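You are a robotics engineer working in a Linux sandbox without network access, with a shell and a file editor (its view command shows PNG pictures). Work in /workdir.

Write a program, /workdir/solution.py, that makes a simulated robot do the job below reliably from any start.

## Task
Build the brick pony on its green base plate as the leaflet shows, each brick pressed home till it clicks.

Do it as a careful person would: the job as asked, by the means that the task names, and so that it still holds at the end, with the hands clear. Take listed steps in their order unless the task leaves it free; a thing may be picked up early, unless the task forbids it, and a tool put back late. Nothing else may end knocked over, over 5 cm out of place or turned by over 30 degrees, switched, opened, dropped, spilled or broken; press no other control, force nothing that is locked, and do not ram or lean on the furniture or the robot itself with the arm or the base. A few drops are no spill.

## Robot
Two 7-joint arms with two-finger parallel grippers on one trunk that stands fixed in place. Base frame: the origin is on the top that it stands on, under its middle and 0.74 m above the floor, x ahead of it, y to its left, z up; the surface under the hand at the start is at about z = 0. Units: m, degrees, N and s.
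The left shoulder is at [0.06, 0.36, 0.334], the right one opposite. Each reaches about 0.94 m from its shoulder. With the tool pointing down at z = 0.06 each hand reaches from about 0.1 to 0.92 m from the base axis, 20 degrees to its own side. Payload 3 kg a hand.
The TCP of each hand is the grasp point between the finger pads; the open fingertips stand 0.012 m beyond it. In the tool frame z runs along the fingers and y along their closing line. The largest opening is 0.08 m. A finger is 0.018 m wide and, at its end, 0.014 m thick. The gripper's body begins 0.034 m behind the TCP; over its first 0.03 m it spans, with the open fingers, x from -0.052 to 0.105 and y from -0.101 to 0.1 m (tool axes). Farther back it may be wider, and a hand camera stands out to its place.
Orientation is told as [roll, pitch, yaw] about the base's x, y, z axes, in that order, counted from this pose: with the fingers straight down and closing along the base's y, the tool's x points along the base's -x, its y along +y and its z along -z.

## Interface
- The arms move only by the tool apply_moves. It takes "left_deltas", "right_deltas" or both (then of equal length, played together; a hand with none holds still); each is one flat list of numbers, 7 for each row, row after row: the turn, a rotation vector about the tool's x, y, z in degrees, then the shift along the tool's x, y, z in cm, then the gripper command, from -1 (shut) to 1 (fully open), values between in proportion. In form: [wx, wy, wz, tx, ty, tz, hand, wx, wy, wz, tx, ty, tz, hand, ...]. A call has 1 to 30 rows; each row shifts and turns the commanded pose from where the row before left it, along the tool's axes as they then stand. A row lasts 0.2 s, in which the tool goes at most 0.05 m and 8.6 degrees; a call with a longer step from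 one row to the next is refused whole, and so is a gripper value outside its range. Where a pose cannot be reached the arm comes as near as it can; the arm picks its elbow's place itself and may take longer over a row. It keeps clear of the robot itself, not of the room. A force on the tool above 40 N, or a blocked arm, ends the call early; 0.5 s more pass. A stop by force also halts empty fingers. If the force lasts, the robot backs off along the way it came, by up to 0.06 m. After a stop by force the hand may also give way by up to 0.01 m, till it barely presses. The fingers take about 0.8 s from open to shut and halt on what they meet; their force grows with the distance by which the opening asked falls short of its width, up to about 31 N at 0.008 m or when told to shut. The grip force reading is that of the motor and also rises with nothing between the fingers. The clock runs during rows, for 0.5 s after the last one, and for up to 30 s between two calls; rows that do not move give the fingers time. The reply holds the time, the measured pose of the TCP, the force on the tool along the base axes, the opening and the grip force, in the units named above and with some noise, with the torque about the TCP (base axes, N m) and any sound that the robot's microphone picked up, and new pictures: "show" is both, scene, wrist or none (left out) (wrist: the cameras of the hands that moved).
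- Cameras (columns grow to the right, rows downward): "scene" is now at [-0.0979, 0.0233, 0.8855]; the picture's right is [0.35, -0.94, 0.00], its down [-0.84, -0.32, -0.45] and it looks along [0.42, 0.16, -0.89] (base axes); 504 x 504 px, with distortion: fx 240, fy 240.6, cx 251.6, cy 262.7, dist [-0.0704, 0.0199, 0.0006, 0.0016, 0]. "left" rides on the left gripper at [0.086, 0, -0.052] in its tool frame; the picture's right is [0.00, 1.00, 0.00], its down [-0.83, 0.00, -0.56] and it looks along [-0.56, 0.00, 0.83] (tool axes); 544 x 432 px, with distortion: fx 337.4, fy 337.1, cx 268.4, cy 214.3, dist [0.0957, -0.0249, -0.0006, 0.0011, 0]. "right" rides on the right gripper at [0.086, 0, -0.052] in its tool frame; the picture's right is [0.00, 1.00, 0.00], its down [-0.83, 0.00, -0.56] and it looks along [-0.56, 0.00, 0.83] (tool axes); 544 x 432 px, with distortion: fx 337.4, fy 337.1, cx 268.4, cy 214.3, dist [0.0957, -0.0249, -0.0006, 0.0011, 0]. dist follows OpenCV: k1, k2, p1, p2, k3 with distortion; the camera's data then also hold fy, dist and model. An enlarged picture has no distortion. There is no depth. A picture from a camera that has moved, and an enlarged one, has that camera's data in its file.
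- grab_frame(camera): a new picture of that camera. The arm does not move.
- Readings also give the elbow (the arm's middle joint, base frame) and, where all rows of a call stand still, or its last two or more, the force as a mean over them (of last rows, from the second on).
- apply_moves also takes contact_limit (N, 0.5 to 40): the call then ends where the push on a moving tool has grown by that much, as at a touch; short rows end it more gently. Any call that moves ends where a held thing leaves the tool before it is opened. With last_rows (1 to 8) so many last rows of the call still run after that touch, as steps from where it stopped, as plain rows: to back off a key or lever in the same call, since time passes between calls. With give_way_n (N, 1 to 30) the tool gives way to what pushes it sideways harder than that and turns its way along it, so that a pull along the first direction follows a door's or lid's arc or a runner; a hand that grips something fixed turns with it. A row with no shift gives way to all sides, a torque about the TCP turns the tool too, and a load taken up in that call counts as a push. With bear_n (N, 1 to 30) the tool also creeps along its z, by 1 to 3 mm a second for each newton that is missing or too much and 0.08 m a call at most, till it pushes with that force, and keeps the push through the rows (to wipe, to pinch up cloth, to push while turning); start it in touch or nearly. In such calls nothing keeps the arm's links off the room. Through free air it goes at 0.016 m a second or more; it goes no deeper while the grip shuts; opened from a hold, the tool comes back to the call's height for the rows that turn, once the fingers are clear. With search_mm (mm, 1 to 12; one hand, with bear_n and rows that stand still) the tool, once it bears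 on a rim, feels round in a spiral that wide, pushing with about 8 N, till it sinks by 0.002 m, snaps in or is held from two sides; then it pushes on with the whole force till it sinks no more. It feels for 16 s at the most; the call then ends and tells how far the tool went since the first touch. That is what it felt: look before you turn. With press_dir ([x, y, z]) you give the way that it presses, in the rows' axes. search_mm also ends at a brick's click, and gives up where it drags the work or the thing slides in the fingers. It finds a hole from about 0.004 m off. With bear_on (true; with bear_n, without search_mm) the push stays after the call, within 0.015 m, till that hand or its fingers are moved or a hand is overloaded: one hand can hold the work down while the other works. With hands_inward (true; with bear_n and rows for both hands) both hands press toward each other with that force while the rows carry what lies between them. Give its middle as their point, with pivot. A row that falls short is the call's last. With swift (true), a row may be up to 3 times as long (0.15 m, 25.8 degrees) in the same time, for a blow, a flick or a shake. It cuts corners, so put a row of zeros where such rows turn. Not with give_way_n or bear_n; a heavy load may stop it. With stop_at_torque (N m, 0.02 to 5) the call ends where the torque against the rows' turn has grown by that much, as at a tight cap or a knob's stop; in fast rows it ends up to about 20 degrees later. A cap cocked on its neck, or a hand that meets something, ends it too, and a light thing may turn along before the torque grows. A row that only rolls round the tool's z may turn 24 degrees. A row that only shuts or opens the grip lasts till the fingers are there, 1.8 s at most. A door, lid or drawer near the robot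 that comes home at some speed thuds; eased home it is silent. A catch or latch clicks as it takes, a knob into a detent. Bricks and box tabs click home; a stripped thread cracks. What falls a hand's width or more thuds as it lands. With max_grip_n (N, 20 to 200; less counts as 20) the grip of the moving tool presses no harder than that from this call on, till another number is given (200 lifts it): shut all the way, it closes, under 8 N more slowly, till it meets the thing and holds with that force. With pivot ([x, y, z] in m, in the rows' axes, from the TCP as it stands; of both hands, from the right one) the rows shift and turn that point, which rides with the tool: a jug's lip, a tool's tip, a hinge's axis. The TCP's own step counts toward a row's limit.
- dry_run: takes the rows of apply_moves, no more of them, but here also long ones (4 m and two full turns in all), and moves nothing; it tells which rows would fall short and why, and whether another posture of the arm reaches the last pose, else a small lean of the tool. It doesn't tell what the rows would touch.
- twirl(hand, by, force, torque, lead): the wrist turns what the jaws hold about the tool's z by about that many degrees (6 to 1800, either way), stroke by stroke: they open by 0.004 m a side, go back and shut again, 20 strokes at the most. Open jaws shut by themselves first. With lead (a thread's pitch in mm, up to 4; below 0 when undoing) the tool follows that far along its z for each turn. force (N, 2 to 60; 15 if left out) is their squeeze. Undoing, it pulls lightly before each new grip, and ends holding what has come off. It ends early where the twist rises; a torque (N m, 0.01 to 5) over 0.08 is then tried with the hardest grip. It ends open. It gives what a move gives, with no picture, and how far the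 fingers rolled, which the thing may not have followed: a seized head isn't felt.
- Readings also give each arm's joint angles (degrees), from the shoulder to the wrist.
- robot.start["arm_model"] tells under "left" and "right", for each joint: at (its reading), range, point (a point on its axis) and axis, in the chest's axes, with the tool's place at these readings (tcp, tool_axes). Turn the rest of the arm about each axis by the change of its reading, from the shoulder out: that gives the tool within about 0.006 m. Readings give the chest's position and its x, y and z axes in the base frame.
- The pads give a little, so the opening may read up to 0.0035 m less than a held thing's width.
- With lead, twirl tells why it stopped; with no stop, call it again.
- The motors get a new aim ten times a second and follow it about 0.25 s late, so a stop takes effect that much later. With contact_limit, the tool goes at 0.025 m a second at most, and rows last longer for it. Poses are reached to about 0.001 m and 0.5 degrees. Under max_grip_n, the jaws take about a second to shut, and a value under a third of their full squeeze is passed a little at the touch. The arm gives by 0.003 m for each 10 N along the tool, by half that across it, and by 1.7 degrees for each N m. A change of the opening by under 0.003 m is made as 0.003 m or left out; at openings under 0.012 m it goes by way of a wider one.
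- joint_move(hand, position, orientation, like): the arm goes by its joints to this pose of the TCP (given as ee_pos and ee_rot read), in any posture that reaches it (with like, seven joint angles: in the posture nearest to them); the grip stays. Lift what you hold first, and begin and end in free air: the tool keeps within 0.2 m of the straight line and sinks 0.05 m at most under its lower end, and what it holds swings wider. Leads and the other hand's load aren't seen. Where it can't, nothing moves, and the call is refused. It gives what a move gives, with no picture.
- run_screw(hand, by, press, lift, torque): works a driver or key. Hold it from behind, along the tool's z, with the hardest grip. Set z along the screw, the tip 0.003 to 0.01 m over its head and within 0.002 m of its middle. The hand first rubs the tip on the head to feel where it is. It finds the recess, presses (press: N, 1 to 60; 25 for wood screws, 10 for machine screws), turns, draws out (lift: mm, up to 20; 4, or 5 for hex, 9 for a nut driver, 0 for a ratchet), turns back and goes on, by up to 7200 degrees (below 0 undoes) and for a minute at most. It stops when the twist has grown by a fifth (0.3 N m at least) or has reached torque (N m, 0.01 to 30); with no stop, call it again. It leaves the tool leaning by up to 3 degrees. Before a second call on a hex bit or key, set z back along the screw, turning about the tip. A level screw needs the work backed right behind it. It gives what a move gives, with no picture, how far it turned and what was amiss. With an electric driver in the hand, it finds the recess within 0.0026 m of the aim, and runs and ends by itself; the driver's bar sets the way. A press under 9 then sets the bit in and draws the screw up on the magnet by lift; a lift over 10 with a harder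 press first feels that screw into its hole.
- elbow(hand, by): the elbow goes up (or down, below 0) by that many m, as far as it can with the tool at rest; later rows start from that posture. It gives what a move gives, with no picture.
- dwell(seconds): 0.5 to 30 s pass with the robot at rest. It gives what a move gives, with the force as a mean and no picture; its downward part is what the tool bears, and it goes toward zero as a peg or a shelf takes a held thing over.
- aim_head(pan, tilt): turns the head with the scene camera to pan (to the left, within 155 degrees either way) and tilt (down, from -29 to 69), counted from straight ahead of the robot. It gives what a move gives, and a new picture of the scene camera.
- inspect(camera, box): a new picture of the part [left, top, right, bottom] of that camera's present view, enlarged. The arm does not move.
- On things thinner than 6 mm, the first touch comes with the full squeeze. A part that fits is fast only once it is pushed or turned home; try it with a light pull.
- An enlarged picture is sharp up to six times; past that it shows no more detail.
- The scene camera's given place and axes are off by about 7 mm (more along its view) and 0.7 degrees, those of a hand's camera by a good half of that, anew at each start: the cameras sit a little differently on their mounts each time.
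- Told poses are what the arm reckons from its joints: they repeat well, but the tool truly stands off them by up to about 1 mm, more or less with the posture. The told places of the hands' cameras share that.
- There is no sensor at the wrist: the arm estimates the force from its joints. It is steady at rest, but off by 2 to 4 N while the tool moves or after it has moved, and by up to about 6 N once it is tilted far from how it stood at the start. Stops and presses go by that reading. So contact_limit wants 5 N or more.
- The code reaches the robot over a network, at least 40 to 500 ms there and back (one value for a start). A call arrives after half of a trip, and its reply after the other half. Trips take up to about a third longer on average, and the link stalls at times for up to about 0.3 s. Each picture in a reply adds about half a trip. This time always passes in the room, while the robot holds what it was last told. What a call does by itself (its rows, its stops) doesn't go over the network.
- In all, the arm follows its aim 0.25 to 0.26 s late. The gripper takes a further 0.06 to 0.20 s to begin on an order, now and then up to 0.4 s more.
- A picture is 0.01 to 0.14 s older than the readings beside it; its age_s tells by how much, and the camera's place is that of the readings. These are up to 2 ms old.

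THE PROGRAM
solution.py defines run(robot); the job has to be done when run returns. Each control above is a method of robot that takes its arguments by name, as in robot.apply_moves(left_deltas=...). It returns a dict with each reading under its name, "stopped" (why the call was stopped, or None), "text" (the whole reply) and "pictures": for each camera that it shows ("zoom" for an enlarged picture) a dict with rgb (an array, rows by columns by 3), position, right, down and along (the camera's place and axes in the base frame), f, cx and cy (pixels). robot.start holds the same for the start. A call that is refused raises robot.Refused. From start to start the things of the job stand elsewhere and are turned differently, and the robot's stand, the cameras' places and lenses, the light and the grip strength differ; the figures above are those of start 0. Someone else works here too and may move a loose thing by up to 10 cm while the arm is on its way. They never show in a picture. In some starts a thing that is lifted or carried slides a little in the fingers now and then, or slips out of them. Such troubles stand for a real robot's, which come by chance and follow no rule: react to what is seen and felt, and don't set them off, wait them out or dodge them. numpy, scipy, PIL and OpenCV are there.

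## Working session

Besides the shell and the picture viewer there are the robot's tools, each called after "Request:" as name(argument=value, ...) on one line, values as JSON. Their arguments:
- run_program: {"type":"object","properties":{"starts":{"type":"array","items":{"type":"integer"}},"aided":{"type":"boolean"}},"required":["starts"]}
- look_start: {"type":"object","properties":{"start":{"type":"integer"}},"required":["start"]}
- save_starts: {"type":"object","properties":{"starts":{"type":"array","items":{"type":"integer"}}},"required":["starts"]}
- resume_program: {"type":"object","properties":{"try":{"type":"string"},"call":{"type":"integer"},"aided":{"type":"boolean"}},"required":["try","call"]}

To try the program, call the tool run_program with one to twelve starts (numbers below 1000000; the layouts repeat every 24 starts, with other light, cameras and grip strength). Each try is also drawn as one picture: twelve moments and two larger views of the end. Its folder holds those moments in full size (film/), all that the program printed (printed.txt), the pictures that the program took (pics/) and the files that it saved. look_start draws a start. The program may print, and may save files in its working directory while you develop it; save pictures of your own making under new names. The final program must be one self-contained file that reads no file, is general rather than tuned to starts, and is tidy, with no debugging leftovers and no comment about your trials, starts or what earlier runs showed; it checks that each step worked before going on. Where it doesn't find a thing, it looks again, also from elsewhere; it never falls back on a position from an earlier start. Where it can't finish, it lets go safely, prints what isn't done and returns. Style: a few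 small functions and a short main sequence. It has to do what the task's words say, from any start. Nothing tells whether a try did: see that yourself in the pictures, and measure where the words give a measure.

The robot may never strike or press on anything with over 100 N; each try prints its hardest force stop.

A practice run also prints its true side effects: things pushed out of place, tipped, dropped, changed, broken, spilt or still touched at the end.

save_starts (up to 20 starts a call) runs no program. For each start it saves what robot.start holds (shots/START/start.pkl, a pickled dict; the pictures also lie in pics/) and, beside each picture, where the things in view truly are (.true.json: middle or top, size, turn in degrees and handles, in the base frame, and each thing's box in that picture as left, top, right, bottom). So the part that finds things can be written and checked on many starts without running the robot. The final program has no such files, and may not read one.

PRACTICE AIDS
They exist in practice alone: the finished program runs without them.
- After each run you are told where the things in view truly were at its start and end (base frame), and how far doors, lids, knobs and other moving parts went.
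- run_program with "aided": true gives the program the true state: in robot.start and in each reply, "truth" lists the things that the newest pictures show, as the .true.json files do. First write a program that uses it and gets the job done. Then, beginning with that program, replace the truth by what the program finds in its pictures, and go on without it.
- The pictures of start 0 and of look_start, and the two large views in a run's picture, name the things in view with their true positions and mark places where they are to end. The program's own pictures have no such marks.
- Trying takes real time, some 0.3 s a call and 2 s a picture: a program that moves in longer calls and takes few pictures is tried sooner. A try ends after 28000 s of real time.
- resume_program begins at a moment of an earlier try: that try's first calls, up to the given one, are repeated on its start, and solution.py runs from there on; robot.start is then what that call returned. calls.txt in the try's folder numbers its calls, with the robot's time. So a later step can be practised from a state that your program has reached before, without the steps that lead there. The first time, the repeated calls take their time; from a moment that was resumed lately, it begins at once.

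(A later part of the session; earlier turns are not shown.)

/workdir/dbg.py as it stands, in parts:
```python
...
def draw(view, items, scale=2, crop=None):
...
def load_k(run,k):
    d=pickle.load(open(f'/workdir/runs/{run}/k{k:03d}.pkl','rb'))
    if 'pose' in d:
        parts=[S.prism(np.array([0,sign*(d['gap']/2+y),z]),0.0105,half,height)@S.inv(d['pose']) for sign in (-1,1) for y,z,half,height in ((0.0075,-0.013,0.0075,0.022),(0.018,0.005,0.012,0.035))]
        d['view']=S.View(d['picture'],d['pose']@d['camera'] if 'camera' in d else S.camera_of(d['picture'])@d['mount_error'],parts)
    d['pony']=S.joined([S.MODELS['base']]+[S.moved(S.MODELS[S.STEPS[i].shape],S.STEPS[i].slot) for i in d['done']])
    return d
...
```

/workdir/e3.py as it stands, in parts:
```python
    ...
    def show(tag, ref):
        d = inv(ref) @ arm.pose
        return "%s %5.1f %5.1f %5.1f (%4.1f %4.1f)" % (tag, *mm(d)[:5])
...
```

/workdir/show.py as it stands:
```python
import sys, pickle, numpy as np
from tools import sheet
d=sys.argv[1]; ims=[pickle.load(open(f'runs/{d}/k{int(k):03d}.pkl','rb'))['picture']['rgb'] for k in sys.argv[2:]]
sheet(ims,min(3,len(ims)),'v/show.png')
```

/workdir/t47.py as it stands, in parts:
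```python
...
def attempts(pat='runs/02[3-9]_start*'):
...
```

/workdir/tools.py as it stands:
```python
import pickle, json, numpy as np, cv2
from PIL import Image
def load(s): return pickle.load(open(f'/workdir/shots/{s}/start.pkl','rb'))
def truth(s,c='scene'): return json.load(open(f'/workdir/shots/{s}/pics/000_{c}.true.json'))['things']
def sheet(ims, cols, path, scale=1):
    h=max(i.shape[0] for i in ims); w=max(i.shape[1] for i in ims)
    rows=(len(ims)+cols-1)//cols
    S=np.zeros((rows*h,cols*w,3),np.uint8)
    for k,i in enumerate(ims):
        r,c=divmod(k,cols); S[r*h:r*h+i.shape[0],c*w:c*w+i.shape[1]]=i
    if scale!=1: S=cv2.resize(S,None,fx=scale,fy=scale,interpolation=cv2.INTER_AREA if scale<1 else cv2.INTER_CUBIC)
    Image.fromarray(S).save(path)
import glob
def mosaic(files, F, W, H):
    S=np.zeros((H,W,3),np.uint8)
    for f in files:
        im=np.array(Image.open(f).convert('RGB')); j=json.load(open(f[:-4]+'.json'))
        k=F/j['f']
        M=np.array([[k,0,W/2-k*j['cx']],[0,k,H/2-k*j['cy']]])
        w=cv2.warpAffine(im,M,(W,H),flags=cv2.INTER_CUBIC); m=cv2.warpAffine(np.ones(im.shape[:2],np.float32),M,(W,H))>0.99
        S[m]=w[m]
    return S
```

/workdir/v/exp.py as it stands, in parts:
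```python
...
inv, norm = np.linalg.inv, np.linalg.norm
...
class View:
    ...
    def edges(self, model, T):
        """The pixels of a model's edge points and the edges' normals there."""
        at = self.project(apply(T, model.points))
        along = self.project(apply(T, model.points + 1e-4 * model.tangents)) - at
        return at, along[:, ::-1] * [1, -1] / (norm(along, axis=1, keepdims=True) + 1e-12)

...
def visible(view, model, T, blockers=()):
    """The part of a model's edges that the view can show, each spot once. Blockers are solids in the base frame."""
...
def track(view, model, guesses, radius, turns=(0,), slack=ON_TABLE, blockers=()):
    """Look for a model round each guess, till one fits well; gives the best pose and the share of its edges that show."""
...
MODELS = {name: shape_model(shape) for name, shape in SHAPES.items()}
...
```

```bash
cd /workdir && python show.py 033_start47 18 19 && for a in "57 205 236" "61 238 256" "40 238 262" "46 196 218"; do set -- $a; echo "== $1"; sed -n "$2,$3p" runs/033_start$1/printed.txt | cut -c1-150 | grep -v "colours\|\] grip\|\] piece\|elbow\|fly"; done
```

```text
== 57
[62 590] === step 10 pink slope
[63 590] pick pink slope 0 left [ 342.08   22.82   18.      0.      0.   -126.38] hold [-6.  0. 18.  0.  0.  0.]
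[63 615] short [-2.08  0.4  -2.9  -0.3   0.    0.22] [0.6 0.2 0.9] [ 23.  16.  23. 148. -20.  18. -61.]
[65 627] held [ 0.57 -0.08 -0.48  0.05  0.09 -0.57] 0.88
[65 627] plate [ 0.21  0.09  0.17 -0.02 -0.2  -0.06] 0.81 near [0.07 0.02 0.03] 0.83
[66 629] plate [ 0.07  0.05  0.12 -0.   -0.18  0.02] 0.85 near [0.07 0.   0.01] 0.82
[66 631]   miss 1 [ 0.58 -0.3   0.32] 0.02 [-0.06 -0.  ] [1.2 1.5 1.1]
[66 632] told ['heard: pop']
[66 632]   push [-0.43 -0.3   3.38 -0.06 -0.   -0.02] [-1.  -1.1  3. ]
[66 633]   push [-0.53 -0.19  3.28 -0.06 -0.   -0.02] [-1.   0.4  6.1]
[66 634]   push [-0.53 -0.09  3.28 -0.06 -0.   -0.02] [-1.2  1.1  8.7]
[66 635]   push [-0.63  0.07  3.28 -0.16 -0.01 -0.02] [-1.6  1.9 11.5]
[67 637] plate [-0.38 -0.25  0.17 -0.   -0.19 -0.17] 0.85 near [0.33 0.02 0.02] 0.83
[67 638]   miss 1 [ 0.19  0.41 -0.  ] -0.14 [-0.05 -0.01] [ 0.2 -0.1  1.3]
[67 639]   push [-0.33 -0.39  4.4  -0.05 -0.01  0.14] [ 0.9 -1.6  2.3]
[67 640]   push [ 0.38 -0.4   3.   -0.05 -0.01  0.14] [ 0.6 -0.7  2.9]
[67 641]   push [ 0.38 -0.5   1.2  -0.05 -0.01  0.14] [0.3 0.1 3.8]
[67 642] told ['heard: click']
[67 642]   push [ 0.79 -0.52  0.21 -0.15 -0.01  0.24] [0.7 0.3 5.6]
[67 643]   push [ 0.83 -0.42  0.19 -0.15  0.19  0.24] [ 0.3  2.5 11.3]
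[67 644]   push [ 0.93 -0.22  0.09 -0.15  0.19  0.24] [-0.2  3.1 13.7]
[67 645]   push [ 0.9  -0.22  0.08 -0.15  0.29  0.24] [ 0.   1.1 15.4]
[67 646] seen 1 [ 0.8 -2.2  6.1]
[67 648] again brown 2x2 [-32.    0.    6.4] 10 1
[67 668] told ['heard: click']
[67 672] borne [ 1.01 -0.19 -5.1   0.1  -0.2  -0.07] [-1.7   0.34 11.72] 0
[67 674] === step 11 yellow tile
== 61
[73 847] told ['heard: click']
[73 847]   push [ 0.56 -0.5  -0.57  0.02 -0.04  0.14] [0.8 1.1 5. ]
[73 848] seen 0 [-0.2  1.8  2.3]
[73 851] === step 11 yellow tile
[74 851] pick yellow tile 0 left [272.22 -44.07  12.6    0.    -0.   -16.58] hold [  0.    0.   12.6   0.    0.  180. ]
[76 877] held [ 1.27  0.22 -0.26  0.02  0.29  0.41] 0.86
[76 877] plate [ 1.75  0.99  0.62  0.22 -0.51  0.  ] 0.78 near [-0.04 -0.01 -0.03] 0.84
[77 881] plate [-0.33  0.19  0.56  0.24 -0.43  0.01] 0.82 near [-0.03 -0.03 -0.02] 0.83
[77 884]   miss 1 [-0.35  0.37 -0.44] -0.08 [0.03 0.06] [-1.5  0.4  0.2]
[77 885] told ['heard: pop']
[77 885]   push [ 0.09 -0.53  3.94  0.03  0.16  0.08] [ 0.7 -0.9  1.9]
[77 887]   push [ 0.11 -0.53  3.84  0.03  0.06  0.08] [-0.6  0.6  4.4]
[77 888]   push [-0.17 -0.52  3.84  0.13  0.06  0.08] [-0.9  1.1  6.2]
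[77 889]   push [-0.27 -0.45  3.75  0.13  0.16 -0.03] [-1.4 -0.2  8.3]
[78 892] plate [ 0.26 -0.37  0.39  0.25 -0.46  0.  ] 0.81 near [-0.02 -0.   -0.02] 0.85
[78 895]   miss 1 [-0.32 -0.04  0.21] -0.08 [0.03 0.07] [-0.3 -0.4 -0.8]
== 40
[80 922] seen 0 [ 0.7 -0.2  4.4]
[80 926] === step 10 pink slope
[81 926] pick pink slope 0 left [395.78 117.21  18.     0.    -0.    -5.23] hold [-6.  0. 18.  0.  0.  0.]
[83 947] held [ 0.4  -0.15  0.25  0.08  0.15  0.02] 0.82
[83 947] plate [-0.63  0.32  0.7  -0.29 -0.29  0.11] 0.84 near [-0.03 -0.08 -0.04] 0.81
[84 951] plate [-0.04  0.12  0.83 -0.29 -0.36  0.02] 0.88 near [-0.03 -0.09 -0.04] 0.85
[84 951]   miss 0 [-0.2  -0.6  -0.55] 0.11 [0.08 0.17] [-0.9  1.7  3.1]
[84 953] told ['heard: pop']
[84 953]   push [ 0.51  0.14  3.05  0.08  0.17 -0.11] [-0.6 -0.6  1.1]
[84 955]   push [ 0.6   0.02  2.25  0.08  0.17 -0.11] [-0.5  0.1  3.9]
[84 956]   push [ 0.6   0.02  2.25  0.08  0.17 -0.11] [-1.   1.1  5.7]
[84 957]   push [ 0.33  0.17  0.85  0.08  0.17 -0.01] [-0.3  0.6  5.1]
[84 959] told ['heard: click']
[84 959]   push [ 0.63  0.08 -0.25 -0.02  0.17 -0.01] [-0.6  1.2  6.6]
[84 960]   push [ 1.07  0.32 -0.25 -0.02  0.17 -0.01] [-0.9  2.  10.6]
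[84 961]   push [ 1.17  0.3  -0.25 -0.02  0.17 -0.01] [-1.4  1.3 12.3]
[84 962]   push [ 1.16  0.4  -0.26 -0.02  0.27 -0.01] [-2.1  2.1 15. ]
[84 964] seen 1 [-1.5  0.6  9.1]
[84 967] again brown 2x2 [-32.    0.    6.4] 11 1
[84 993] told ['heard: click']
[84 993] borne [ 0.31 -0.05 -4.4  -0.2   0.1  -0.08] [-1.18  0.05 11.83] 0
== 46
[58 549]   push [-0.97  0.07  0.32  0.24  0.09 -0.31] [-1.  -1.7  9.1]
[58 550]   push [-1.02  0.17  0.21  0.14  0.19 -0.31] [-2.1 -0.2 11.2]
[58 550]   push [-0.94  0.1   0.21  0.14  0.19 -0.31] [-0.4 -1.4 13.2]
[58 552]   push [-0.98  0.14  0.22  0.04  0.09 -0.21] [-3.1 -1.9 16.4]
[59 553] plate [-2.82 -0.63  2.65 -0.47  2.11 -0.02] 0.80 near [-0.95 -1.23  0.01] 0.92
[59 556]   miss 1 [ 0.31 -0.33  0.5 ] -0.09 [ 0.14 -0.61] [ 0.4  0.1 -1. ]
[59 556]   push [-0.22 -0.53  1.69  0.14 -0.51  0.09] [0.7 0.3 1.8]
[59 558]   push [-0.23 -0.53  0.29  0.14 -0.51  0.09] [0.5 1.1 3.7]
[59 558]   push [-0.23 -0.53  0.09  0.14 -0.51  0.09] [-0.5  0.1  7.8]
[59 559]   push [-0.51 -0.57  0.09  0.04 -0.51  0.19] [-1.3 -1.3 13.4]
[59 560]   push [-1.   -0.71  0.09 -0.06 -0.51  0.19] [-1.6 -3.  18.4]
[59 561] told ['heard: click, pop']
[59 561]   push [-0.45 -0.46 -0.54 -0.06 -0.31  0.19] [-1.5 -0.1 18.6]
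[59 562]   push [-0.63 -0.47 -0.65 -0.06 -0.21  0.19] [-3.4 -1.1 20.2]
[59 563]   push [-0.63 -0.44 -0.65  0.04 -0.21  0.19] [-1.9 -2.2 22.8]
[59 564]   push [-0.6  -0.44 -0.78  0.04  0.09  0.09] [-0.7 -0.9 23.9]
[59 565] seen 1 [2.5 2.5 8.3]
[59 568] short [ 1.52 -0.08  3.72 -0.    0.    0.  ] [ 0.7  1.  -0.5] [ 40.   3.   7. 148.  -1.  29.   6.]
[59 569] again brown 2x2 [-32.    0.    6.4] 12 1
[59 582] told ['heard: click']
[59 582] borne [ 0.57  0.06 -4.5   0.7  -0.8  -0.15] [ 0.07  0.23 11.05] 0
[59 583] === step 11 yellow tile
[60 583] pick yellow tile 0 right [209.11 169.96  12.6   -0.    -0.    87.26] hold [ 0.   0.  12.6  0.   0.   0. ]
```

View /workdir/v/show.png

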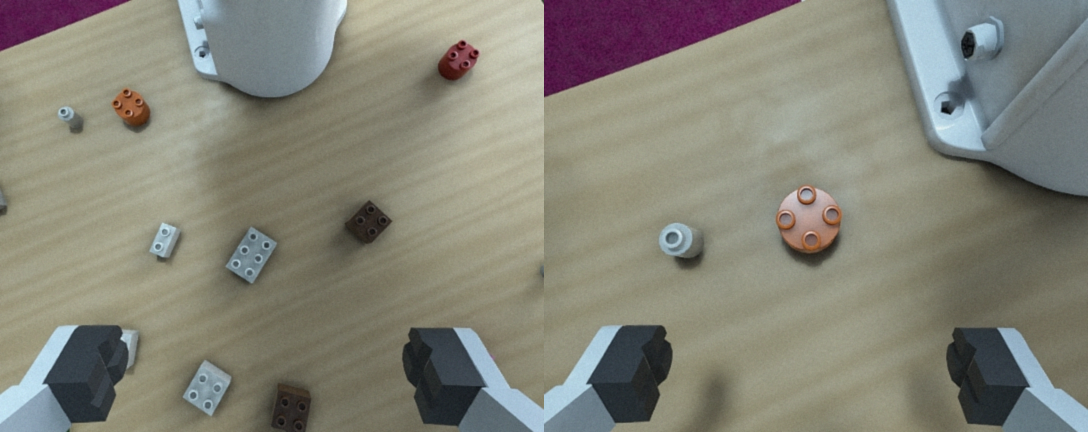

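```bash
cd /workdir && for a in "46 186 196" "62 183 196" "62 398 492"; do set -- $a; echo "== $1"; sed -n "$2,$3p" runs/033_start$1/printed.txt | cut -c1-150 | grep -v "colours\|\] grip\|\] piece\|elbow\|fly"; done
```

```text
== 46
[57 540] held [ 0.01 -0.03 -3.04  0.   -0.19 -0.14] 0.78
[57 540] plate [-0.42  1.76 -0.13 -0.25  0.41  1.06] 0.79 near [-0.08  0.15 -0.01] 0.90
[58 543] plate [ 0.35  0.3  -0.18 -0.16  0.31  0.  ] 0.79 near [-0.13  0.21 -0.  ] 0.96
[58 543]   miss 0 [-0.09  0.12 -0.31] 0.31 [0.34 0.09] [-0.6  0.5  0.9]
[58 545]   push [ 0.28  0.24  3.22  0.34 -0.01 -0.31] [0.4 0.  0.4]
[58 546]   push [-0.05  0.37  2.41  0.34  0.09 -0.31] [-0.4 -1.1  5.7]
[58 547]   push [-0.2   0.36  1.31  0.34  0.09 -0.31] [-1.3 -0.6  5.2]
[58 548]   push [-0.76  0.18  0.32  0.34  0.09 -0.31] [-0.9 -1.5  7.8]
[58 549]   push [-0.97  0.07  0.32  0.24  0.09 -0.31] [-1.  -1.7  9.1]
== 62
[67 658] held [ 0.1  -0.1   0.79 -0.12  0.44  0.  ] 0.76
[67 658] plate [-1.2  -0.48  0.36 -0.39  0.53 -0.4 ] 0.75 near [ 0.01  0.04 -0.  ] 0.65
[68 661] plate [ 0.52  0.3   0.22 -0.21  0.45  0.  ] 0.81 near [-0.09  0.05 -0.01] 0.78
[68 663]   miss 1 [-0.32 -0.36  0.28] 0.17 [-0.1   0.11] [ 0.4 -0.2  0.2]
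[68 664] told ['stopped in row 2 (right hand): the force on the tool passed its limit at 40 N (the readings are from after the stop); the commanded po
[68 664]   push [-0.5  -0.18  4.71 -0.1   0.11 -0.17] [-0.1  0.6  0.3]
[69 666] plate [-0.26 -0.28  0.22 -0.22  0.44  0.  ] 0.80 near [ 0.02  0.   -0.03] 0.64
[69 668]   miss 1 [ 0.2  -0.49  0.3 ] 0.15 [-0.09  0.1 ] [ 0.7 -0.3  0.3]
[69 669]   push [-0.52 -0.07  3.79 -0.09 -0.   -0.05] [-0.6 -0.3  4.4]
[69 670]   push [-0.49 -0.05  3.78 -0.09 -0.1  -0.15] [ 0.2 -2.3  8.5]
== 62
[123 1263]   miss 1 [-0.24  0.45 -0.25] 0.21 [-0.08  0.15] [ 0.1 -0.3  0.5]
[123 1264]   push [-0.4   0.81  4.85 -0.18  0.15 -0.21] [-1.2 -1.   4.7]
[123 1265]   push [-0.4   0.84  4.85 -0.08  0.15 -0.21] [ 0.1 -1.1  7.3]
[124 1267] plate [-0.13  0.1   0.7  -0.41  0.59  0.  ] 0.75 near [-0.2  -0.05  0.1 ] 0.54
[124 1270]   miss 1 [-0.57 -0.02  0.19] -0.24 [0.4  0.09] [-0.5  0.   0.7]
[124 1271]   push [-0.12 -0.31  4.31  0.3   0.09  0.24] [-0.9 -0.1  5.6]
[124 1272]   push [-0.14 -0.2   4.3   0.3   0.19  0.34] [-2.  -1.   8.7]
[125 1274] plate [-0.01 -0.34  0.78 -0.41  0.52  0.  ] 0.76 near [0.2  0.01 0.07] 0.65
[125 1276]   miss 1 [0.24 0.42 0.36] 0.23 [-0.2  -0.39] [-0.1  0.7  0.7]
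[125 1277]   push [ 0.09  0.51  4.02 -0.1  -0.29 -0.23] [-1.8 -0.8  6.1]
[125 1278]   push [ 0.04  0.89  4.02 -0.2  -0.29 -0.23] [-2.3 -1.1  8.2]
[125 1279]   push [ 0.04  0.92  4.02 -0.1  -0.29 -0.23] [-1.  -2.1 10.4]
[126 1281] plate [-0.02  0.31  0.89 -0.14  0.58  0.03] 0.75 near [-0.62 -0.08  0.16] 0.59
[126 1285]   miss 2 [ 0.02  0.05 -0.17] -0.14 [0.11 0.19] [0.8 0.2 0.4]
[126 1286]   push [ 0.06 -0.01  4.06  0.11  0.29  0.14] [-0.7 -0.8  3.4]
[126 1287]   push [-0.03  0.1   4.06  0.11  0.29  0.14] [-1.4 -1.1  5.4]
[126 1288]   push [-0.01  0.2   4.06  0.11  0.29  0.14] [-2.3 -1.5  8. ]
[126 1289]   push [-0.07  0.23  4.04  0.21  0.49  0.14] [-0.4  0.9  9.6]
[126 1290]   push [-0.07  0.2   4.04  0.11  0.49  0.14] [-1.1  0.3 12.4]
[126 1292] short [ 0.84 -1.81  3.16  0.11 -0.11 -0.04] [ 0.9 -0.2 -0.1] [ 16.  -7.   9. 161.   1.  26. -74.]
[127 1293] plate [ 0.19 -0.47  0.65 -0.11  0.52 -0.05] 0.77 near [0.05 0.04 0.06] 0.62
[127 1296]   miss 1 [ 0.44  0.19 -0.35] 0.21 [-0.22 -0.09] [ 0.6  1.  -0.1]
[127 1297]   push [ 0.16  1.29  3.94 -0.12  0.01 -0.21] [-1.5 -1.   4.1]
[127 1298]   push [ 0.03  1.85  3.94 -0.02  0.01 -0.21] [-2.4 -1.8  7.9]
[127 1299]   push [ 0.07  1.67  3.93  0.09  0.11 -0.21] [0.4 0.1 9.3]
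[127 1300]   push [ 0.07  1.67  3.93  0.09  0.11 -0.21] [ 0.3 -0.3 11.7]
[127 1301]   push [ 0.12  1.55  3.82  0.09  0.21 -0.21] [-1.2  2.2 14.2]
[127 1303] short [ 0.54 -1.48  2.9  -0.41 -0.39 -0.19] [1.  0.4 0.6] [ 16.  -7.   9. 160.   1.  27. -74.]
[128 1304] plate [-0.09  0.25  0.76 -0.16  0.51 -0.01] 0.75 near [0.31 0.07 0.01] 0.60
[128 1309]   miss 1 [-0.17  0.54  0.59] -0.25 [0.18 0.11] [0.9 0.3 0.2]
[128 1310]   push [-0.36  0.52  4.21  0.08  0.11  0.35] [-1.4 -1.6  6.2]
[128 1311]   push [-0.46  0.73  4.2   0.08  0.21  0.35] [-2.1 -1.8  8.6]
[128 1312]   push [-0.49  0.76  4.19  0.18  0.31  0.35] [-0.7  0.6 10.2]
[128 1313]   push [-0.49  0.76  4.19  0.18  0.31  0.35] [-1.4  0.  12.9]
[128 1314]   push [-0.48  0.83  4.19  0.08  0.31  0.35] [-2.1 -0.6 15.7]
[128 1316] short [ 0.75 -1.45  2.89 -0.32 -0.2  -0.25] [1.4 0.7 0.8] [ 16.  -7.   9. 160.   1.  27. -74.]
[129 1317] plate [-0.06  0.19  0.84 -0.09  0.56  0.  ] 0.76 near [0.04 0.03 0.07] 0.62
[129 1320]   miss 1 [-0.2  -0.2   0.59] -0.29 [0.31 0.26] [ 1.  -0.6  0.7]
[129 1321]   push [0.05 0.28 4.2  0.21 0.36 0.29] [-1.9 -1.2  5. ]
[129 1322]   push [-0.02  0.46  4.2   0.11  0.36  0.29] [-3.3 -2.  10.7]
[129 1323]   push [-0.05  0.57  4.22  0.11  0.16  0.29] [-2.1  0.8 12.5]
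[129 1324]   push [-0.07  0.68  4.21  0.11  0.26  0.39] [-3.   0.1 15.2]
[129 1326] short [ 0.82 -1.66  2.88  0.11 -0.04 -0.29] [ 1.  -0.7  0.8] [ 16.  -7.   9. 161.   1.  26. -74.]
[130 1327] plate [ 0.06 -0.68  0.94 -0.1   0.54 -0.  ] 0.75 near [0.05 0.03 0.04] 0.61
[130 1333]   miss 2 [-0.33 -0.02  0.27] 0.18 [ 0.11 -0.05] [ 0.5  0.7 -0.2]
[130 1334]   push [-0.11  0.56  3.83  0.11 -0.05 -0.18] [-1.1 -0.8  3.7]
[130 1335]   push [ 0.08  0.94  3.81  0.11  0.15 -0.08] [-3.3  0.6 10.8]
[130 1336]   push [ 0.11  0.94  3.81  0.11  0.05 -0.08] [-2.  -2.7 13.2]
[130 1337]   push [ 0.04  0.68  3.81  0.21  0.15 -0.08] [-0.6 -0.4 14.9]
[130 1338] told ['heard: pop']
[131 1339] plate [-0.07 -0.08  0.83 -0.22  0.51 -0.07] 0.75 near [-0.6  -0.07  0.17] 0.71
[131 1339] TROUBLE the piece did not click
[134 1368] plate seen [ 406.35 -225.17    1.37   -0.06    0.52   97.62] 0.7226946690709454 0.47873321850928047
[134 1368] === step 15 pink slope
[135 1368] pick pink slope 0 left [ 342.15    2.77   18.      0.      0.   -127.77] hold [-6.  0. 18.  0.  0.  0.]
[137 1408] held [ 0.34 -0.16  0.83  0.13  0.19 -0.36] 0.86
[137 1408] plate [ 0.46 -0.88  1.75 -0.3   0.26  0.41] 0.78 near [-0.07  0.03  0.05] 0.80
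[138 1411] plate [ 0.04  0.64  1.63 -0.19  0.18 -0.01] 0.76 near [-0.19  0.03  0.12] 0.83
[138 1414]   miss 1 [ 0.13  0.27 -0.01] -0.01 [ 0.02 -0.1 ] [-1.9 -0.5 -1.2]
[138 1415]   push [ 0.16 -0.15  2.41  0.02 -0.1   0.01] [0.5 0.3 2.4]
[138 1416]   push [ 0.16 -0.12  2.41  0.12 -0.09  0.01] [-0.3  1.6  5.4]
[138 1417]   push [ 0.37 -0.05  1.21  0.12 -0.09  0.01] [0.  1.4 4.6]
[138 1418] told ['heard: click']
[138 1418]   push [ 0.68 -0.03 -0.39  0.02 -0.1   0.01] [-0.2  1.6  6.5]
[138 1419]   push [ 1.02  0.2  -0.39 -0.08 -0.1   0.01] [-0.8  3.5 11.5]
[138 1420]   push [ 1.11  0.18 -0.39 -0.08 -0.1   0.01] [-1.5  1.9 12.9]
[138 1421]   push [ 1.11  0.18 -0.39 -0.08 -0.1   0.01] [-1.7  2.7 14.7]
[138 1422]   push [ 0.95  0.04 -0.37  0.02 -0.3   0.01] [ 1.5 -1.  14.6]
[138 1423]   push [ 0.95  0.04 -0.37  0.02 -0.3   0.01] [ 0.5  0.2 16.7]
[138 1424] seen 1 [-0.2 -2.7  8.1]
[138 1426] short [ 2.26  0.68  4.88 -0.    0.    0.  ] [-2.1 -1.1 -1.3] [ 40.  30.  21. 102. -13.  50. -15.]
[138 1428] again brown 2x2 [19.2  0.   6.4] 11 1
[138 1451] borne [-0.87 -0.74 -3.4   0.6  -1.3  -0.02] [-1.54  0.09 11.45] 1
[138 1454] borne [-0.66 -0.67 -3.5   0.6  -1.6  -0.02] [-0.43 -0.5  17.8 ] 1
[138 1457] borne [-0.76 -0.66 -3.6   0.6  -2.2  -0.02] [-1.46  0.18 24.26] 1
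[138 1459] again pink slope [ 16.    0.  121.6] 11 1
[138 1480] borne [ 0.09 -0.27 -3.5   0.3  -0.3   0.08] [-2.31 -1.29  5.03] 1
[138 1483] borne [ 0.13  0.03 -3.6  -0.5  -0.3  -0.72] [-1.86 -0.39  7.94] 1
[138 1486] borne [ 0.13  0.03 -3.6  -0.2   0.1  -0.72] [-1.23 -0.11 10.49] 1
[138 1488] again white 1x2 [ 40.    0.  121.6] 11 1
[138 1506] told ['heard: click']
[138 1509] borne [-0.22  0.28 -3.2  -0.   -0.2  -0.22] [-2.89  0.67  5.53] 0
[138 1511] === step 16 white slope
[139 1511] pick white slope 0 left [ 225.61 -195.75   18.     -0.     -0.     94.35] hold [-6.  0. 18.  0.  0.  0.]
```

```bash
cd /workdir && grep -B1 -A1 "pop\|passed its limit" runs/02[3456]_start*/printed.txt | grep -v "plate seen" | cut -c6-135 | head -70
```

```text
023_start26/printed.txt-[70 662] colours {'yellow': 0.96}
023_start26/printed.txt:[70 665] told ['stopped in row 8 (right hand): the force on the tool passed its limit at 40 N (the reading
023_start26/printed.txt:[70 665] TROUBLE the right hand did not get to its place: stopped in row 8 (right hand): the force on the 

023_start26/printed.txt-[75 690] colours {'yellow': 0.93}
023_start26/printed.txt:[75 694] told ['stopped in row 8 (right hand): the force on the tool passed its limit at 40 N (the reading
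023_start26/printed.txt:[75 694] TROUBLE the right hand did not get to its place: stopped in row 8 (right hand): the force on the 

023_start26/printed.txt-[80 720] colours {'yellow': 0.77}
023_start26/printed.txt:[80 723] told ['stopped in row 8 (right hand): the force on the tool passed its limit at 40 N (the reading
023_start26/printed.txt:[80 723] TROUBLE the right hand did not get to its place: stopped in row 8 (right hand): the force on the 

023_start29/printed.txt-[70 668]   push [ 0.57 -0.57  0.19 -0.23  0.16 -0.02] [-4.  -1.   8.5]
023_start29/printed.txt:[70 669] told ['stopped in row 1 (right hand): the force on the tool passed its limit at 40 N (the reading
023_start29/printed.txt-[70 669] seen 0 [-2.5 -0.3 -2. ]

024_start33/printed.txt-[29 275] short [ 1.7   0.84 -5.74 -0.1  -0.2   0.4 ] [ 1.1 -0.8 29.4] [  30.   32.   30.  129.  -36.   26.
024_start33/printed.txt:[29 276] told ['stopped in row 2 (left hand): the force on the tool passed its limit at 45 N (the readings
024_start33/printed.txt:[29 276] TROUBLE the left hand did not get to its place: stopped in row 2 (left hand): the force on the to
024_start33/printed.txt-[31 293] missing {('orange', 'round'): 1}

024_start33/printed.txt-[39 368] elbow 0.046 [-26.7 -49.3 -38.6] [-59.1 -38.3 -13.6] [-75.17 -37.32   0.01] [-0.14 -0.24 -0.3 ] 1.
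024_start33/printed.txt:[40 382] told ['stopped in row 9 (right hand): the force on the tool passed its limit at 50 N (the reading
024_start33/printed.txt:[40 382] TROUBLE the right hand did not get to its place: stopped in row 9 (right hand): the force on the 
024_start33/printed.txt-[42 390] missing {('orange', 'round'): 1}

024_start33/printed.txt-[104 914] elbow 0.015 [-45.5 -41.4 -25. ] [-58.2 -38.6 -14.7] [-75.17 -37.32   0.01] [0. 0. 0.] 1.5
024_start33/printed.txt:[105 928] told ['stopped in row 7 (right hand): the force on the tool passed its limit at 48 N (the readin
024_start33/printed.txt:[105 928] TROUBLE the right hand did not get to its place: stopped in row 7 (right hand): the force on the
024_start33/printed.txt-[107 938] missing {('orange', 'round'): 1}

024_start33/printed.txt-[115 1009] elbow 0.010 [-48.9 -39.8 -22.1] [-55.2 -38.6 -17. ] [-75.17 -37.34  -0.  ] [-0.15 -0.17 -0.  ] 
024_start33/printed.txt:[116 1024] told ['stopped in row 9 (left hand): the force on the tool passed its limit at 46 N (the readin
024_start33/printed.txt:[116 1024] TROUBLE the left hand did not get to its place: stopped in row 9 (left hand): the force on the 
024_start33/printed.txt:Not done: the last 19 pieces, because the left hand did not get to its place: stopped in row 9 (left hand)
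024_start33/printed.txt-[116 1037] short [-1.82 -0.69  5.59  0.1  -0.4  -0.  ] [ 2.3  -1.7  -0.24] [-30. -47. -37. 145. -27.  77. 

025_start33/printed.txt-[102 1038] set down [419.74  -0.26  33.6    0.     0.    45.  ] piece [420.   0.   0.   0.   0.  45.]
025_start33/printed.txt:[102 1049] told ['stopped in row 7 (right hand): the force on the tool passed its limit at 40 N (the readi
025_start33/printed.txt-[102 1049] TROUBLE the piece has slipped out of the fingers

025_start37/printed.txt-[16 173] seen 0 [ 0.9 -1.3  5.9]
025_start37/printed.txt:[16 174] told ['stopped in row 1 (right hand): the force on the tool passed its limit at 40 N (the reading
025_start37/printed.txt-[16 176] === step 1 orange round

025_start44/printed.txt-[110 987]   push [ 1.14 -0.42  1.1  -0.12 -0.07  0.12] [-2.9 -1.9 17. ]
025_start44/printed.txt:[110 988] told ['heard: click', 'stopped in row 2 (right hand): the force on the tool passed its limit at 
025_start44/printed.txt-[110 988]   push [ 1.13 -0.31 -0.2  -0.02  0.03  0.22] [ 0.7 -0.1  1.7]

026_start35/printed.txt-[97 1123]   miss 1 [-0.37  0.12  0.09] -0.24 [-0.05  0.23] [-1.  -1.3  1.7]
026_start35/printed.txt:[97 1125] told ['heard: pop']
026_start35/printed.txt-[97 1125]   push [-0.86  0.09  3.31 -0.05  0.23  0.24] [0.2 0.  5.8]

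026_start36/printed.txt-[72 855]   push [-0.14 -0.07  3.67  0.   -0.12  0.1 ] [-3.3  0.8  9.3]
026_start36/printed.txt:[72 856] told ['heard: pop']
026_start36/printed.txt-[72 856]   push [ 0.25  0.01  3.47  0.   -0.12  0.1 ] [-3.8  0.7 11.6]

026_start36/printed.txt-[73 869] seen 1 [-0.9  0.3  5.8]
026_start36/printed.txt:[73 870] told ['heard: pop']
026_start36/printed.txt-[73 872] again 10 10 2

026_start39/printed.txt-[32 449]   miss 1 [ 0.45 -0.25  0.26] -0.00 [-0.65  0.45] [ 0.4 -0.6 -1.2]
026_start39/printed.txt:[32 450] told ['heard: pop']
026_start39/printed.txt-[32 450]   push [ 0.99  0.13  2.83 -0.55  0.35 -0.  ] [-1.7 -0.4  2.2]

026_start41/printed.txt-[31 378]   miss 2 [0.   0.4  0.43] -0.13 [-0.24  0.13] [ 0.7 -0.7  0.1]
026_start41/printed.txt:[31 379] told ['stopped in row 2 (right hand): the force on the tool passed its limit at 40 N (the reading
026_start41/printed.txt-[31 379]   push [-0.21 -0.13  4.37 -0.24  0.13  0.12] [ 0.5 -0.8  0. ]

026_start41/printed.txt-[33 396]   push [ 0.92 -0.73  2.99 -0.23 -0.18 -0.12] [ 1.2 -1.9  6.5]
```

```bash
cd /workdir && sed -n 386,398p runs/033_start62/printed.txt | cut -c1-150; cat t49.py t51.py
```

```text
[118 1200]   confirmed [('pink', 'slope', 0, 81)]
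[119 1207] plate seen [ 406.64 -224.51    1.55   -0.63    0.23   98.05] 0.7359999743163379 0.47206094897877277
[119 1207] === step 15 pink slope
[120 1207] pick pink slope 0 right [332.     2.5   18.    -0.    -0.   -17.21] hold [ -6.   0.  18.   0.   0. 180.]
[120 1230] elbow 0.031 [-34.2 -45.6 -33.3] [-56.4 -38.9 -15.8] [-75.17 -37.32   0.  ] [ 0.29  0.08 -0.2 ] 1.4
[120 1244] elbow 0.008 [12.3 20.7 35.5] [19.9 18.9 28.9] [53.13 16.24 -0.01] [ 0.03 -0.1   0.  ] 1.1
[121 1244] piece [ 1.3  -0.46  0.    0.   -0.    0.11] 0.93
[121 1244] colours {'white': 0.0, 'pink': 0.97}
[121 1249] grip 0.0307 [ 0.07 -0.22 -0.1   0.1  -0.3   0.1 ] [ 0.97 -0.25  0.41]
[122 1258] held [ 0.28 -0.13  0.75 -0.03  0.1   0.09] 0.68
[122 1258] plate [ 0.03  0.12  0.67 -0.49  0.56 -0.39] 0.73 near [-0.13 -0.09  0.05] 0.61
[123 1261] plate [ 0.42  0.31  0.41 -0.4   0.57 -0.01] 0.75 near [0.1  0.03 0.05] 0.63
[123 1263]   miss 1 [-0.24  0.45 -0.25] 0.21 [-0.08  0.15] [ 0.1 -0.3  0.5]
from dbg import *
import sys
run=sys.argv[1]; ims=[]
for k in map(int,sys.argv[2:]):
    d=load_k(run,k); v=d['view']
    T,s=S.track(v,d['pony'],[d['plate']],0.005,(-1,0,1),S.NEARLY_FLAT)
    at=v.edges(S.visible(v,d['pony'],T),T)[0]
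    lo=np.maximum(at.min(0).astype(int)-15,0); hi=at.max(0).astype(int)+15
    sc=3 if (hi-lo).max()<290 else 2
    ims+=[draw(v,[],sc,(*lo,*hi)),draw(v,[(at,)],sc,(*lo,*hi))]
sheet(ims,2,'v/show.png')
from dbg import *
import sys
np.set_printoptions(precision=2,suppress=True)
run=sys.argv[1]; ims=[]
for k in map(int,sys.argv[2:]):
    d=load_k(run,k); v=d['view']; m=S.MODELS[d['load'][0]]; T0=d['pose']@d['load'][1]
    T,s=S.track(v,m,[d['pose']@S.pose((0,0,-0.002*i))@d['load'][1] for i in (0,1,-1,2)],0.003,(0,),S.IN_HAND)
    print(k,S.mm(d['load'][1]),S.mm(S.inv(d['pose'])@T),'%.2f'%s)
    ims.append(draw(v,[(v.edges(S.visible(v,m,T0),T0)[0],)],2,(130,200,410,432)))
sheet(ims,3,'v/show.png')
```

```bash
cd /workdir && export OMP_NUM_THREADS=1 && cat > t56.py <<'EOF'
from dbg import *
import sys
np.set_printoptions(precision=2,suppress=True)
run=sys.argv[1]; ims=[]
for k in map(int,sys.argv[2:]):
    d=load_k(run,k); v=d['view']; m=S.MODELS[d['load'][0]]; T0=d['pose']@load_k(run,k+1)['load'][1]
    T,s=S.track(v,d['pony'],[d['plate']],0.005,(-1,0,1),S.NEARLY_FLAT)
    at=v.edges(S.visible(v,d['pony'],T,m.solids@S.inv(T0)),T)[0]
    c=(160,180,380,432)
    ims+=[draw(v,[],3,c),draw(v,[(v.edges(S.visible(v,m,T0),T0)[0],(0,0,255)),(at,)],3,c)]
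sheet(ims,2,'v/show.png')
EOF
python t56.py 033_start62 122
```

```text
(no output)
```

View /workdir/v/show.png

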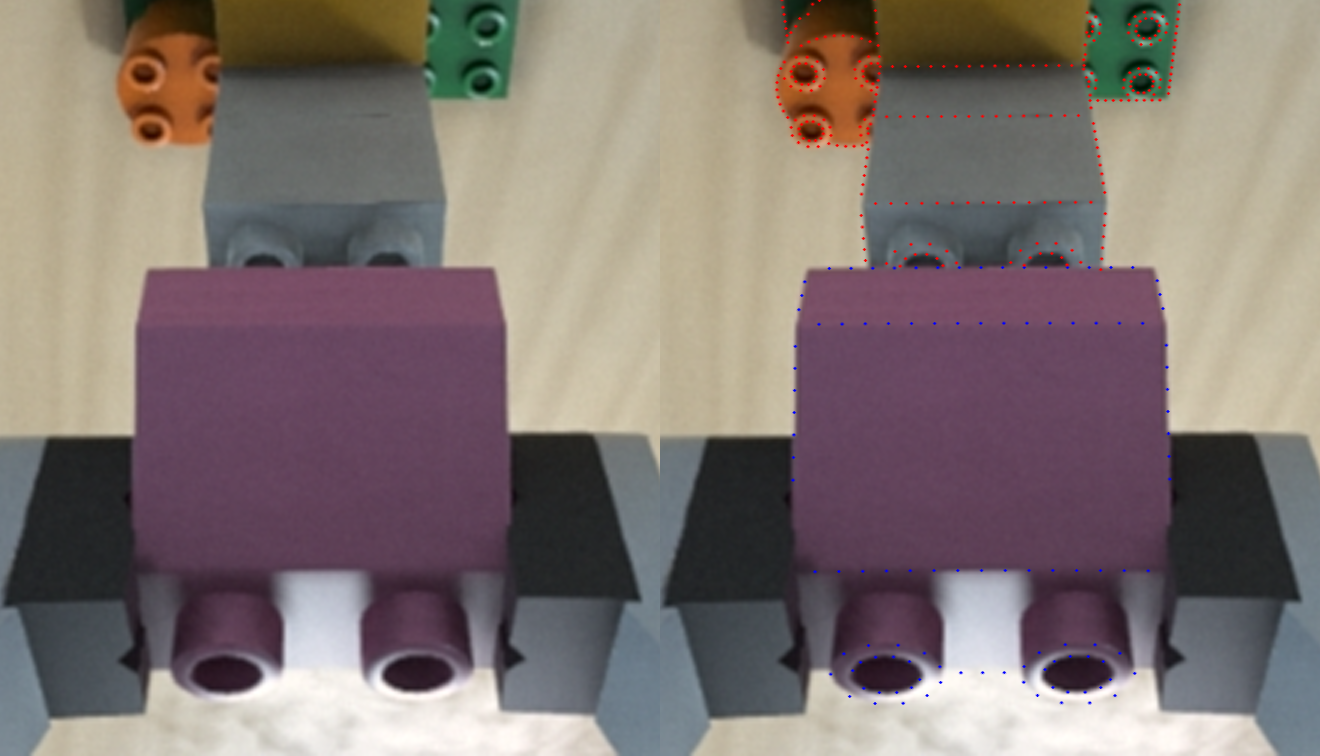

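```bash
cd /workdir && export OMP_NUM_THREADS=1 && sed -i 's/c=(160,180,380,432)/c=(160,60,380,300)/' t56.py && python t56.py 033_start62 124 && sed -n 360,382p runs/033_start62/printed.txt | cut -c1-150 | grep -v "colours\|\] grip\|\] piece\|elbow\|fly"
```

```text
[110 1120] held [-0.49 -0.12  0.8  -0.02  0.14 -0.25] 0.85
[110 1120] plate [ 0.27  1.69  1.66 -0.58  0.32  1.15] 0.75 near [0.03 0.   0.01] 0.83
[111 1124] plate [ 0.42  0.08  1.98 -0.51  0.31  0.05] 0.79 near [-0.05  0.01 -0.02] 0.80
[111 1126]   miss 1 [0.51 0.59 0.36] -0.11 [-0.26 -0.04] [-1.7 -0.9  0.8]
[111 1127]   push [ 0.12 -1.05  2.83 -0.26  0.06  0.01] [-1.9  0.4  1.6]
[111 1128]   push [ 0.26 -1.05  1.83 -0.26 -0.04  0.11] [-2.1  2.   4.2]
[111 1129]   push [ 0.25 -1.14  0.93 -0.26 -0.04  0.11] [-1.   2.3  3.2]
[111 1130] told ['heard: click']
[111 1130]   push [-0.35 -1.15 -0.37 -0.26 -0.04  0.01] [-0.7  2.6  5.5]
[111 1131] seen 0 [-2.3  0.7  4.2]
[111 1134] === step 15 pink slope
[112 1134] pick pink slope 0 left [218.28 356.13  18.     0.    51.    42.52] hold [ -4.   0.  18.   0.  51. 150.]
[113 1166] === step 15 pink slope
[114 1166] pick pink slope 0 left [343.35  -1.03  18.     0.     0.   162.88] hold [-6.  0. 18.  0.  0.  0.]
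```

View /workdir/v/show.png

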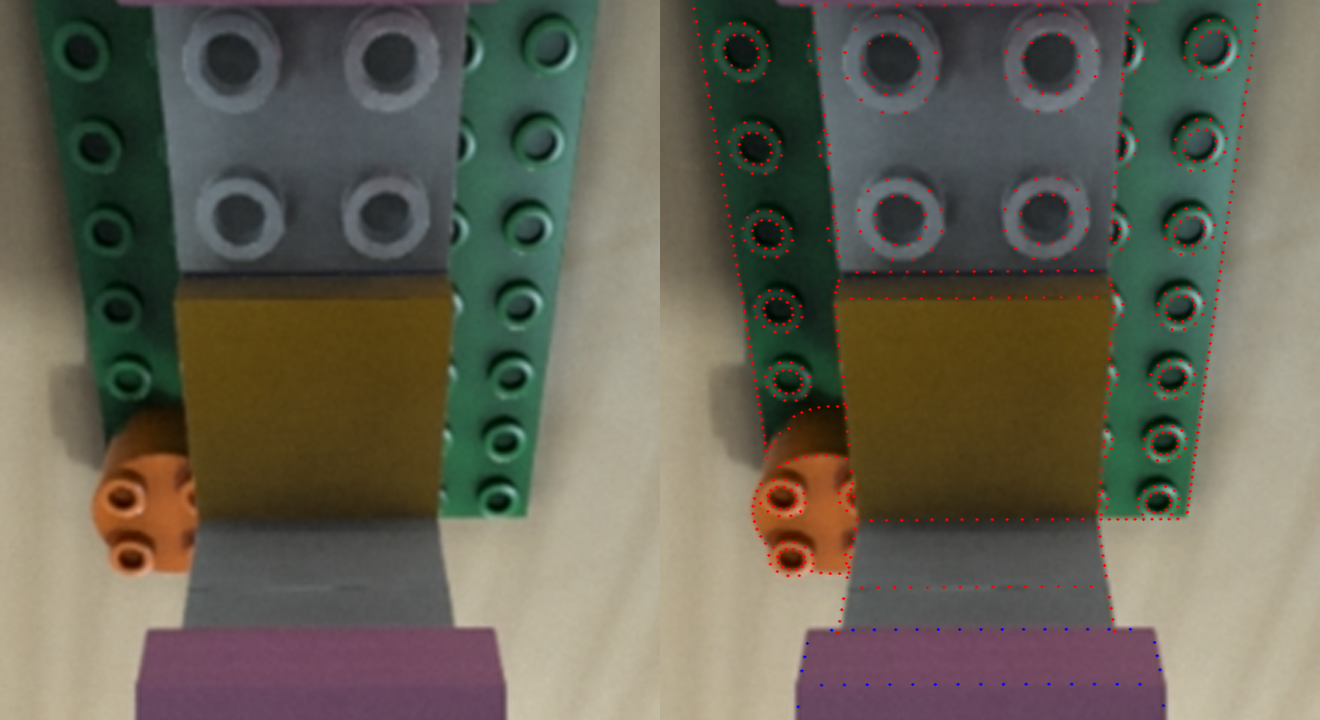

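```bash
cd /workdir && cat > t57.py <<'EOF'
from t47 import *
import sys
A=[x for p in sys.argv[1:] for x in attempts(p)]
G=[]
for x in A:
    if x['n']==0: G.append([])
    G[-1].append(x)
print(len(G),np.bincount([len(g) for g in G]))
for g in G:
    if len(g)>1:
        c,s=np.cos(np.radians(g[0]['yaw'])),np.sin(np.radians(g[0]['yaw'])); R=np.array([[c,s],[-s,c]])
        out=[]
        for x in g:
            p=next((p for p in x['push'] if p[2]<4.3 or p[8]>3),x['push'][-1])
            out.append('(%.1f %.1f|%.1f)'%(*(R@p[:2]),x['push'][-1][2]))
        print(g[0]['run'][:3],g[0]['run'][9:],'s%d'%g[0]['step'],'y%d'%g[0]['yaw'],'held %.1f %.1f %.2f'%(g[0]['held'][0],g[0]['held'][2],g[0]['hs']),' '.join(out))
EOF
python t57.py 'runs/02[356]_start*' 'runs/033_start*'
```

```text
487 [  0 431  43   8   3   0   0   1   1]
023 25 s9 y0 held 0.3 0.2 0.82 (0.5 -0.9|4.2) (-0.0 0.2|0.1)
023 25 s17 y180 held 1.3 -0.8 0.76 (-0.3 0.6|3.7) (-0.8 0.5|3.6) (0.3 0.6|4.4) (0.0 -0.4|0.0)
023 26 s7 y0 held -0.9 0.8 0.78 (1.0 -0.9|4.0) (-0.0 -0.4|0.1)
023 27 s8 y180 held -0.1 0.4 0.83 (-0.2 -0.8|4.3) (0.1 -0.1|0.2)
023 27 s11 y180 held 0.8 -0.2 0.86 (0.7 -1.0|3.9) (-0.4 -1.1|0.2)
023 27 s13 y180 held -1.1 1.1 0.80 (0.1 0.8|4.4) (-0.4 1.2|3.8) (0.4 -0.6|0.2)
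023 28 s11 y0 held 1.4 -0.5 0.85 (-0.7 -0.0|3.3) (-0.1 -0.1|-2.2)
023 28 s19 y-90 held 2.6 -1.2 0.58 (-0.5 -0.3|2.9) (-0.0 0.6|2.9) (0.2 0.2|2.8) (0.3 0.1|2.8) (-0.1 0.8|2.7) (-0.5 1.0|2.7) (-0.2 -0.9|2.4)
023 29 s11 y0 held 1.1 0.1 0.83 (0.2 -0.1|3.4) (-0.1 -0.6|-0.1)
023 29 s18 y-90 held -0.3 0.7 0.62 (-0.0 0.7|4.3) (-0.0 0.1|3.9) (0.2 0.7|4.0) (0.2 0.3|0.2)
023 30 s4 y180 held 0.5 0.3 0.72 (-0.3 1.0|4.1) (0.8 -0.2|0.1)
023 30 s9 y0 held 0.4 -0.1 0.84 (0.9 -0.1|4.2) (-0.0 -0.4|-0.0)
023 31 s18 y90 held 0.2 0.4 0.63 (-0.5 -0.1|3.6) (0.9 -0.3|4.0) (0.1 0.3|4.2) (0.4 0.3|0.1)
023 32 s14 y0 held 0.2 -0.6 0.86 (-0.3 -0.8|4.6) (-0.6 -0.3|3.5) (-0.1 -0.5|-0.7)
025 33 s2 y0 held 1.4 0.2 0.83 (-0.5 -1.1|3.9) (-0.1 -0.7|-0.6)
025 33 s3 y0 held 0.3 -0.8 0.82 (-0.3 0.1|3.8) (-0.2 0.6|0.0)
026 34 s19 y-90 held 0.1 0.1 0.66 (0.7 -0.9|4.0) (0.6 -0.0|-0.2)
026 36 s7 y180 held 0.6 0.2 0.76 (-0.5 0.7|4.1) (-0.6 0.1|-0.0)
026 36 s10 y0 held 0.7 -0.2 0.86 (-0.2 -0.1|3.5) (0.1 -0.4|-0.2)
026 36 s15 y180 held 0.7 0.0 0.82 (-0.8 -0.1|3.6) (-0.1 0.1|0.3)
026 39 s3 y0 held 0.5 0.2 0.78 (0.3 0.2|2.2) (1.0 0.1|2.0)
026 41 s3 y0 held 1.5 -1.1 0.80 (-0.2 -0.1|4.4) (0.6 0.1|3.4) (0.5 -0.2|-0.0)
026 41 s7 y0 held 0.7 -1.1 0.87 (-1.0 -1.1|4.2) (0.1 -0.2|-0.3)
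026 41 s13 y180 held 0.5 0.2 0.76 (-0.4 0.0|4.2) (0.4 0.3|0.1)
026 41 s18 y90 held 1.3 -1.2 0.74 (-0.2 -0.4|3.7) (-0.2 -0.1|0.0)
026 42 s11 y0 held 0.3 -0.1 0.94 (-0.2 -0.3|3.5) (0.6 -0.5|-0.1)
026 45 s2 y0 held 0.1 0.3 0.81 (0.0 0.8|4.0) (0.6 0.1|-0.2)
026 45 s7 y0 held -0.3 0.6 0.84 (-0.6 0.2|4.2) (-0.3 0.1|0.2)
026 45 s8 y0 held 0.2 0.4 0.80 (-0.2 -0.9|4.1) (-0.3 0.4|-0.1)
026 45 s10 y180 held -0.2 0.2 0.82 (0.4 -0.5|4.3) (-0.1 0.4|-0.1)
026 45 s11 y0 held 0.7 -0.4 0.87 (0.1 -0.5|3.2) (0.3 -0.9|4.2) (0.1 0.0|-0.0)
026 45 s14 y0 held 0.4 0.3 0.83 (-0.1 0.3|4.0) (-0.3 -0.4|4.0) (0.5 0.5|0.0)
026 45 s15 y180 held -0.2 0.3 0.83 (-0.0 0.2|4.2) (0.9 0.0|-0.3)
026 45 s16 y0 held 0.5 0.1 0.85 (0.7 -0.4|4.0) (-0.3 -0.1|-0.1)
026 45 s17 y180 held 0.1 0.3 0.81 (-0.8 -0.8|3.7) (-0.2 0.1|-1.3)
026 48 s6 y0 held -0.2 0.3 0.81 (0.6 -1.0|3.7) (0.2 -0.1|0.3)
026 48 s12 y180 held -0.2 0.1 0.73 (-0.8 0.1|3.9) (-0.6 0.6|0.0)
033 40 s11 y0 held 0.3 -0.1 0.85 (-0.0 -1.6|3.1) (0.6 -0.8|4.0) (-0.4 -0.2|-0.1)
033 40 s14 y0 held -0.2 0.2 0.80 (-0.2 0.4|3.9) (0.4 -0.2|0.1)
033 40 s18 y90 held -0.1 0.3 0.61 (-0.5 -0.5|3.9) (-0.2 -0.8|-0.2)
033 43 s11 y180 held -0.2 -0.1 0.97 (0.1 0.3|3.8) (0.1 0.1|4.3) (0.2 -0.2|0.1)
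033 46 s10 y180 held 0.0 -3.0 0.78 (-0.3 -0.2|0.2) (0.2 0.5|-0.8)
033 46 s14 y180 held 1.0 -0.1 0.79 (-0.1 -0.0|4.1) (-0.0 0.3|-0.1)
033 46 s17 y0 held 0.7 -0.1 0.84 (-0.2 0.0|3.7) (1.2 0.3|0.3)
033 57 s10 y0 held 0.6 -0.5 0.88 (-0.4 -0.3|3.3) (0.4 -0.4|0.1)
033 61 s11 y180 held 1.3 -0.3 0.86 (-0.1 0.5|3.8) (0.2 -0.0|-0.2)
033 62 s2 y180 held 0.1 0.8 0.82 (-1.0 -0.3|4.2) (0.1 0.3|-0.1)
033 62 s3 y180 held -1.0 1.4 0.76 (0.1 0.3|0.3) (0.6 -0.1|0.2)
033 62 s5 y0 held -0.3 0.6 0.77 (-0.1 -0.6|4.0) (0.4 -0.5|0.3)
033 62 s7 y0 held 0.1 0.8 0.76 (-0.5 -0.2|4.7) (-0.5 -0.1|3.8) (0.3 0.1|0.1)
033 62 s8 y180 held 0.5 0.4 0.82 (-0.1 -0.4|3.8) (0.5 0.6|0.0)
033 62 s15 y180 held 0.3 0.8 0.68 (0.4 -0.8|4.8) (0.1 0.3|4.3) (-0.1 -0.5|4.0) (-0.1 0.0|4.0) (-0.2 -1.3|3.8) (0.4 -0.5|4.2) (-0.0 -0.3|4.2) (0.1 -0.6|3.8)
033 62 s18 y-90 held -0.8 1.4 0.72 (1.2 0.3|4.6) (0.3 -0.1|0.1)
033 62 s19 y90 held 0.2 0.4 0.57 (-0.6 -0.3|4.8) (-0.6 -0.4|-0.8)
033 68 s2 y180 held 0.8 -0.2 0.84 (-0.5 -0.2|3.8) (0.3 -0.5|0.2)
033 68 s7 y180 held 0.2 0.5 0.68 (1.1 0.3|4.2) (0.9 0.1|0.0)
```

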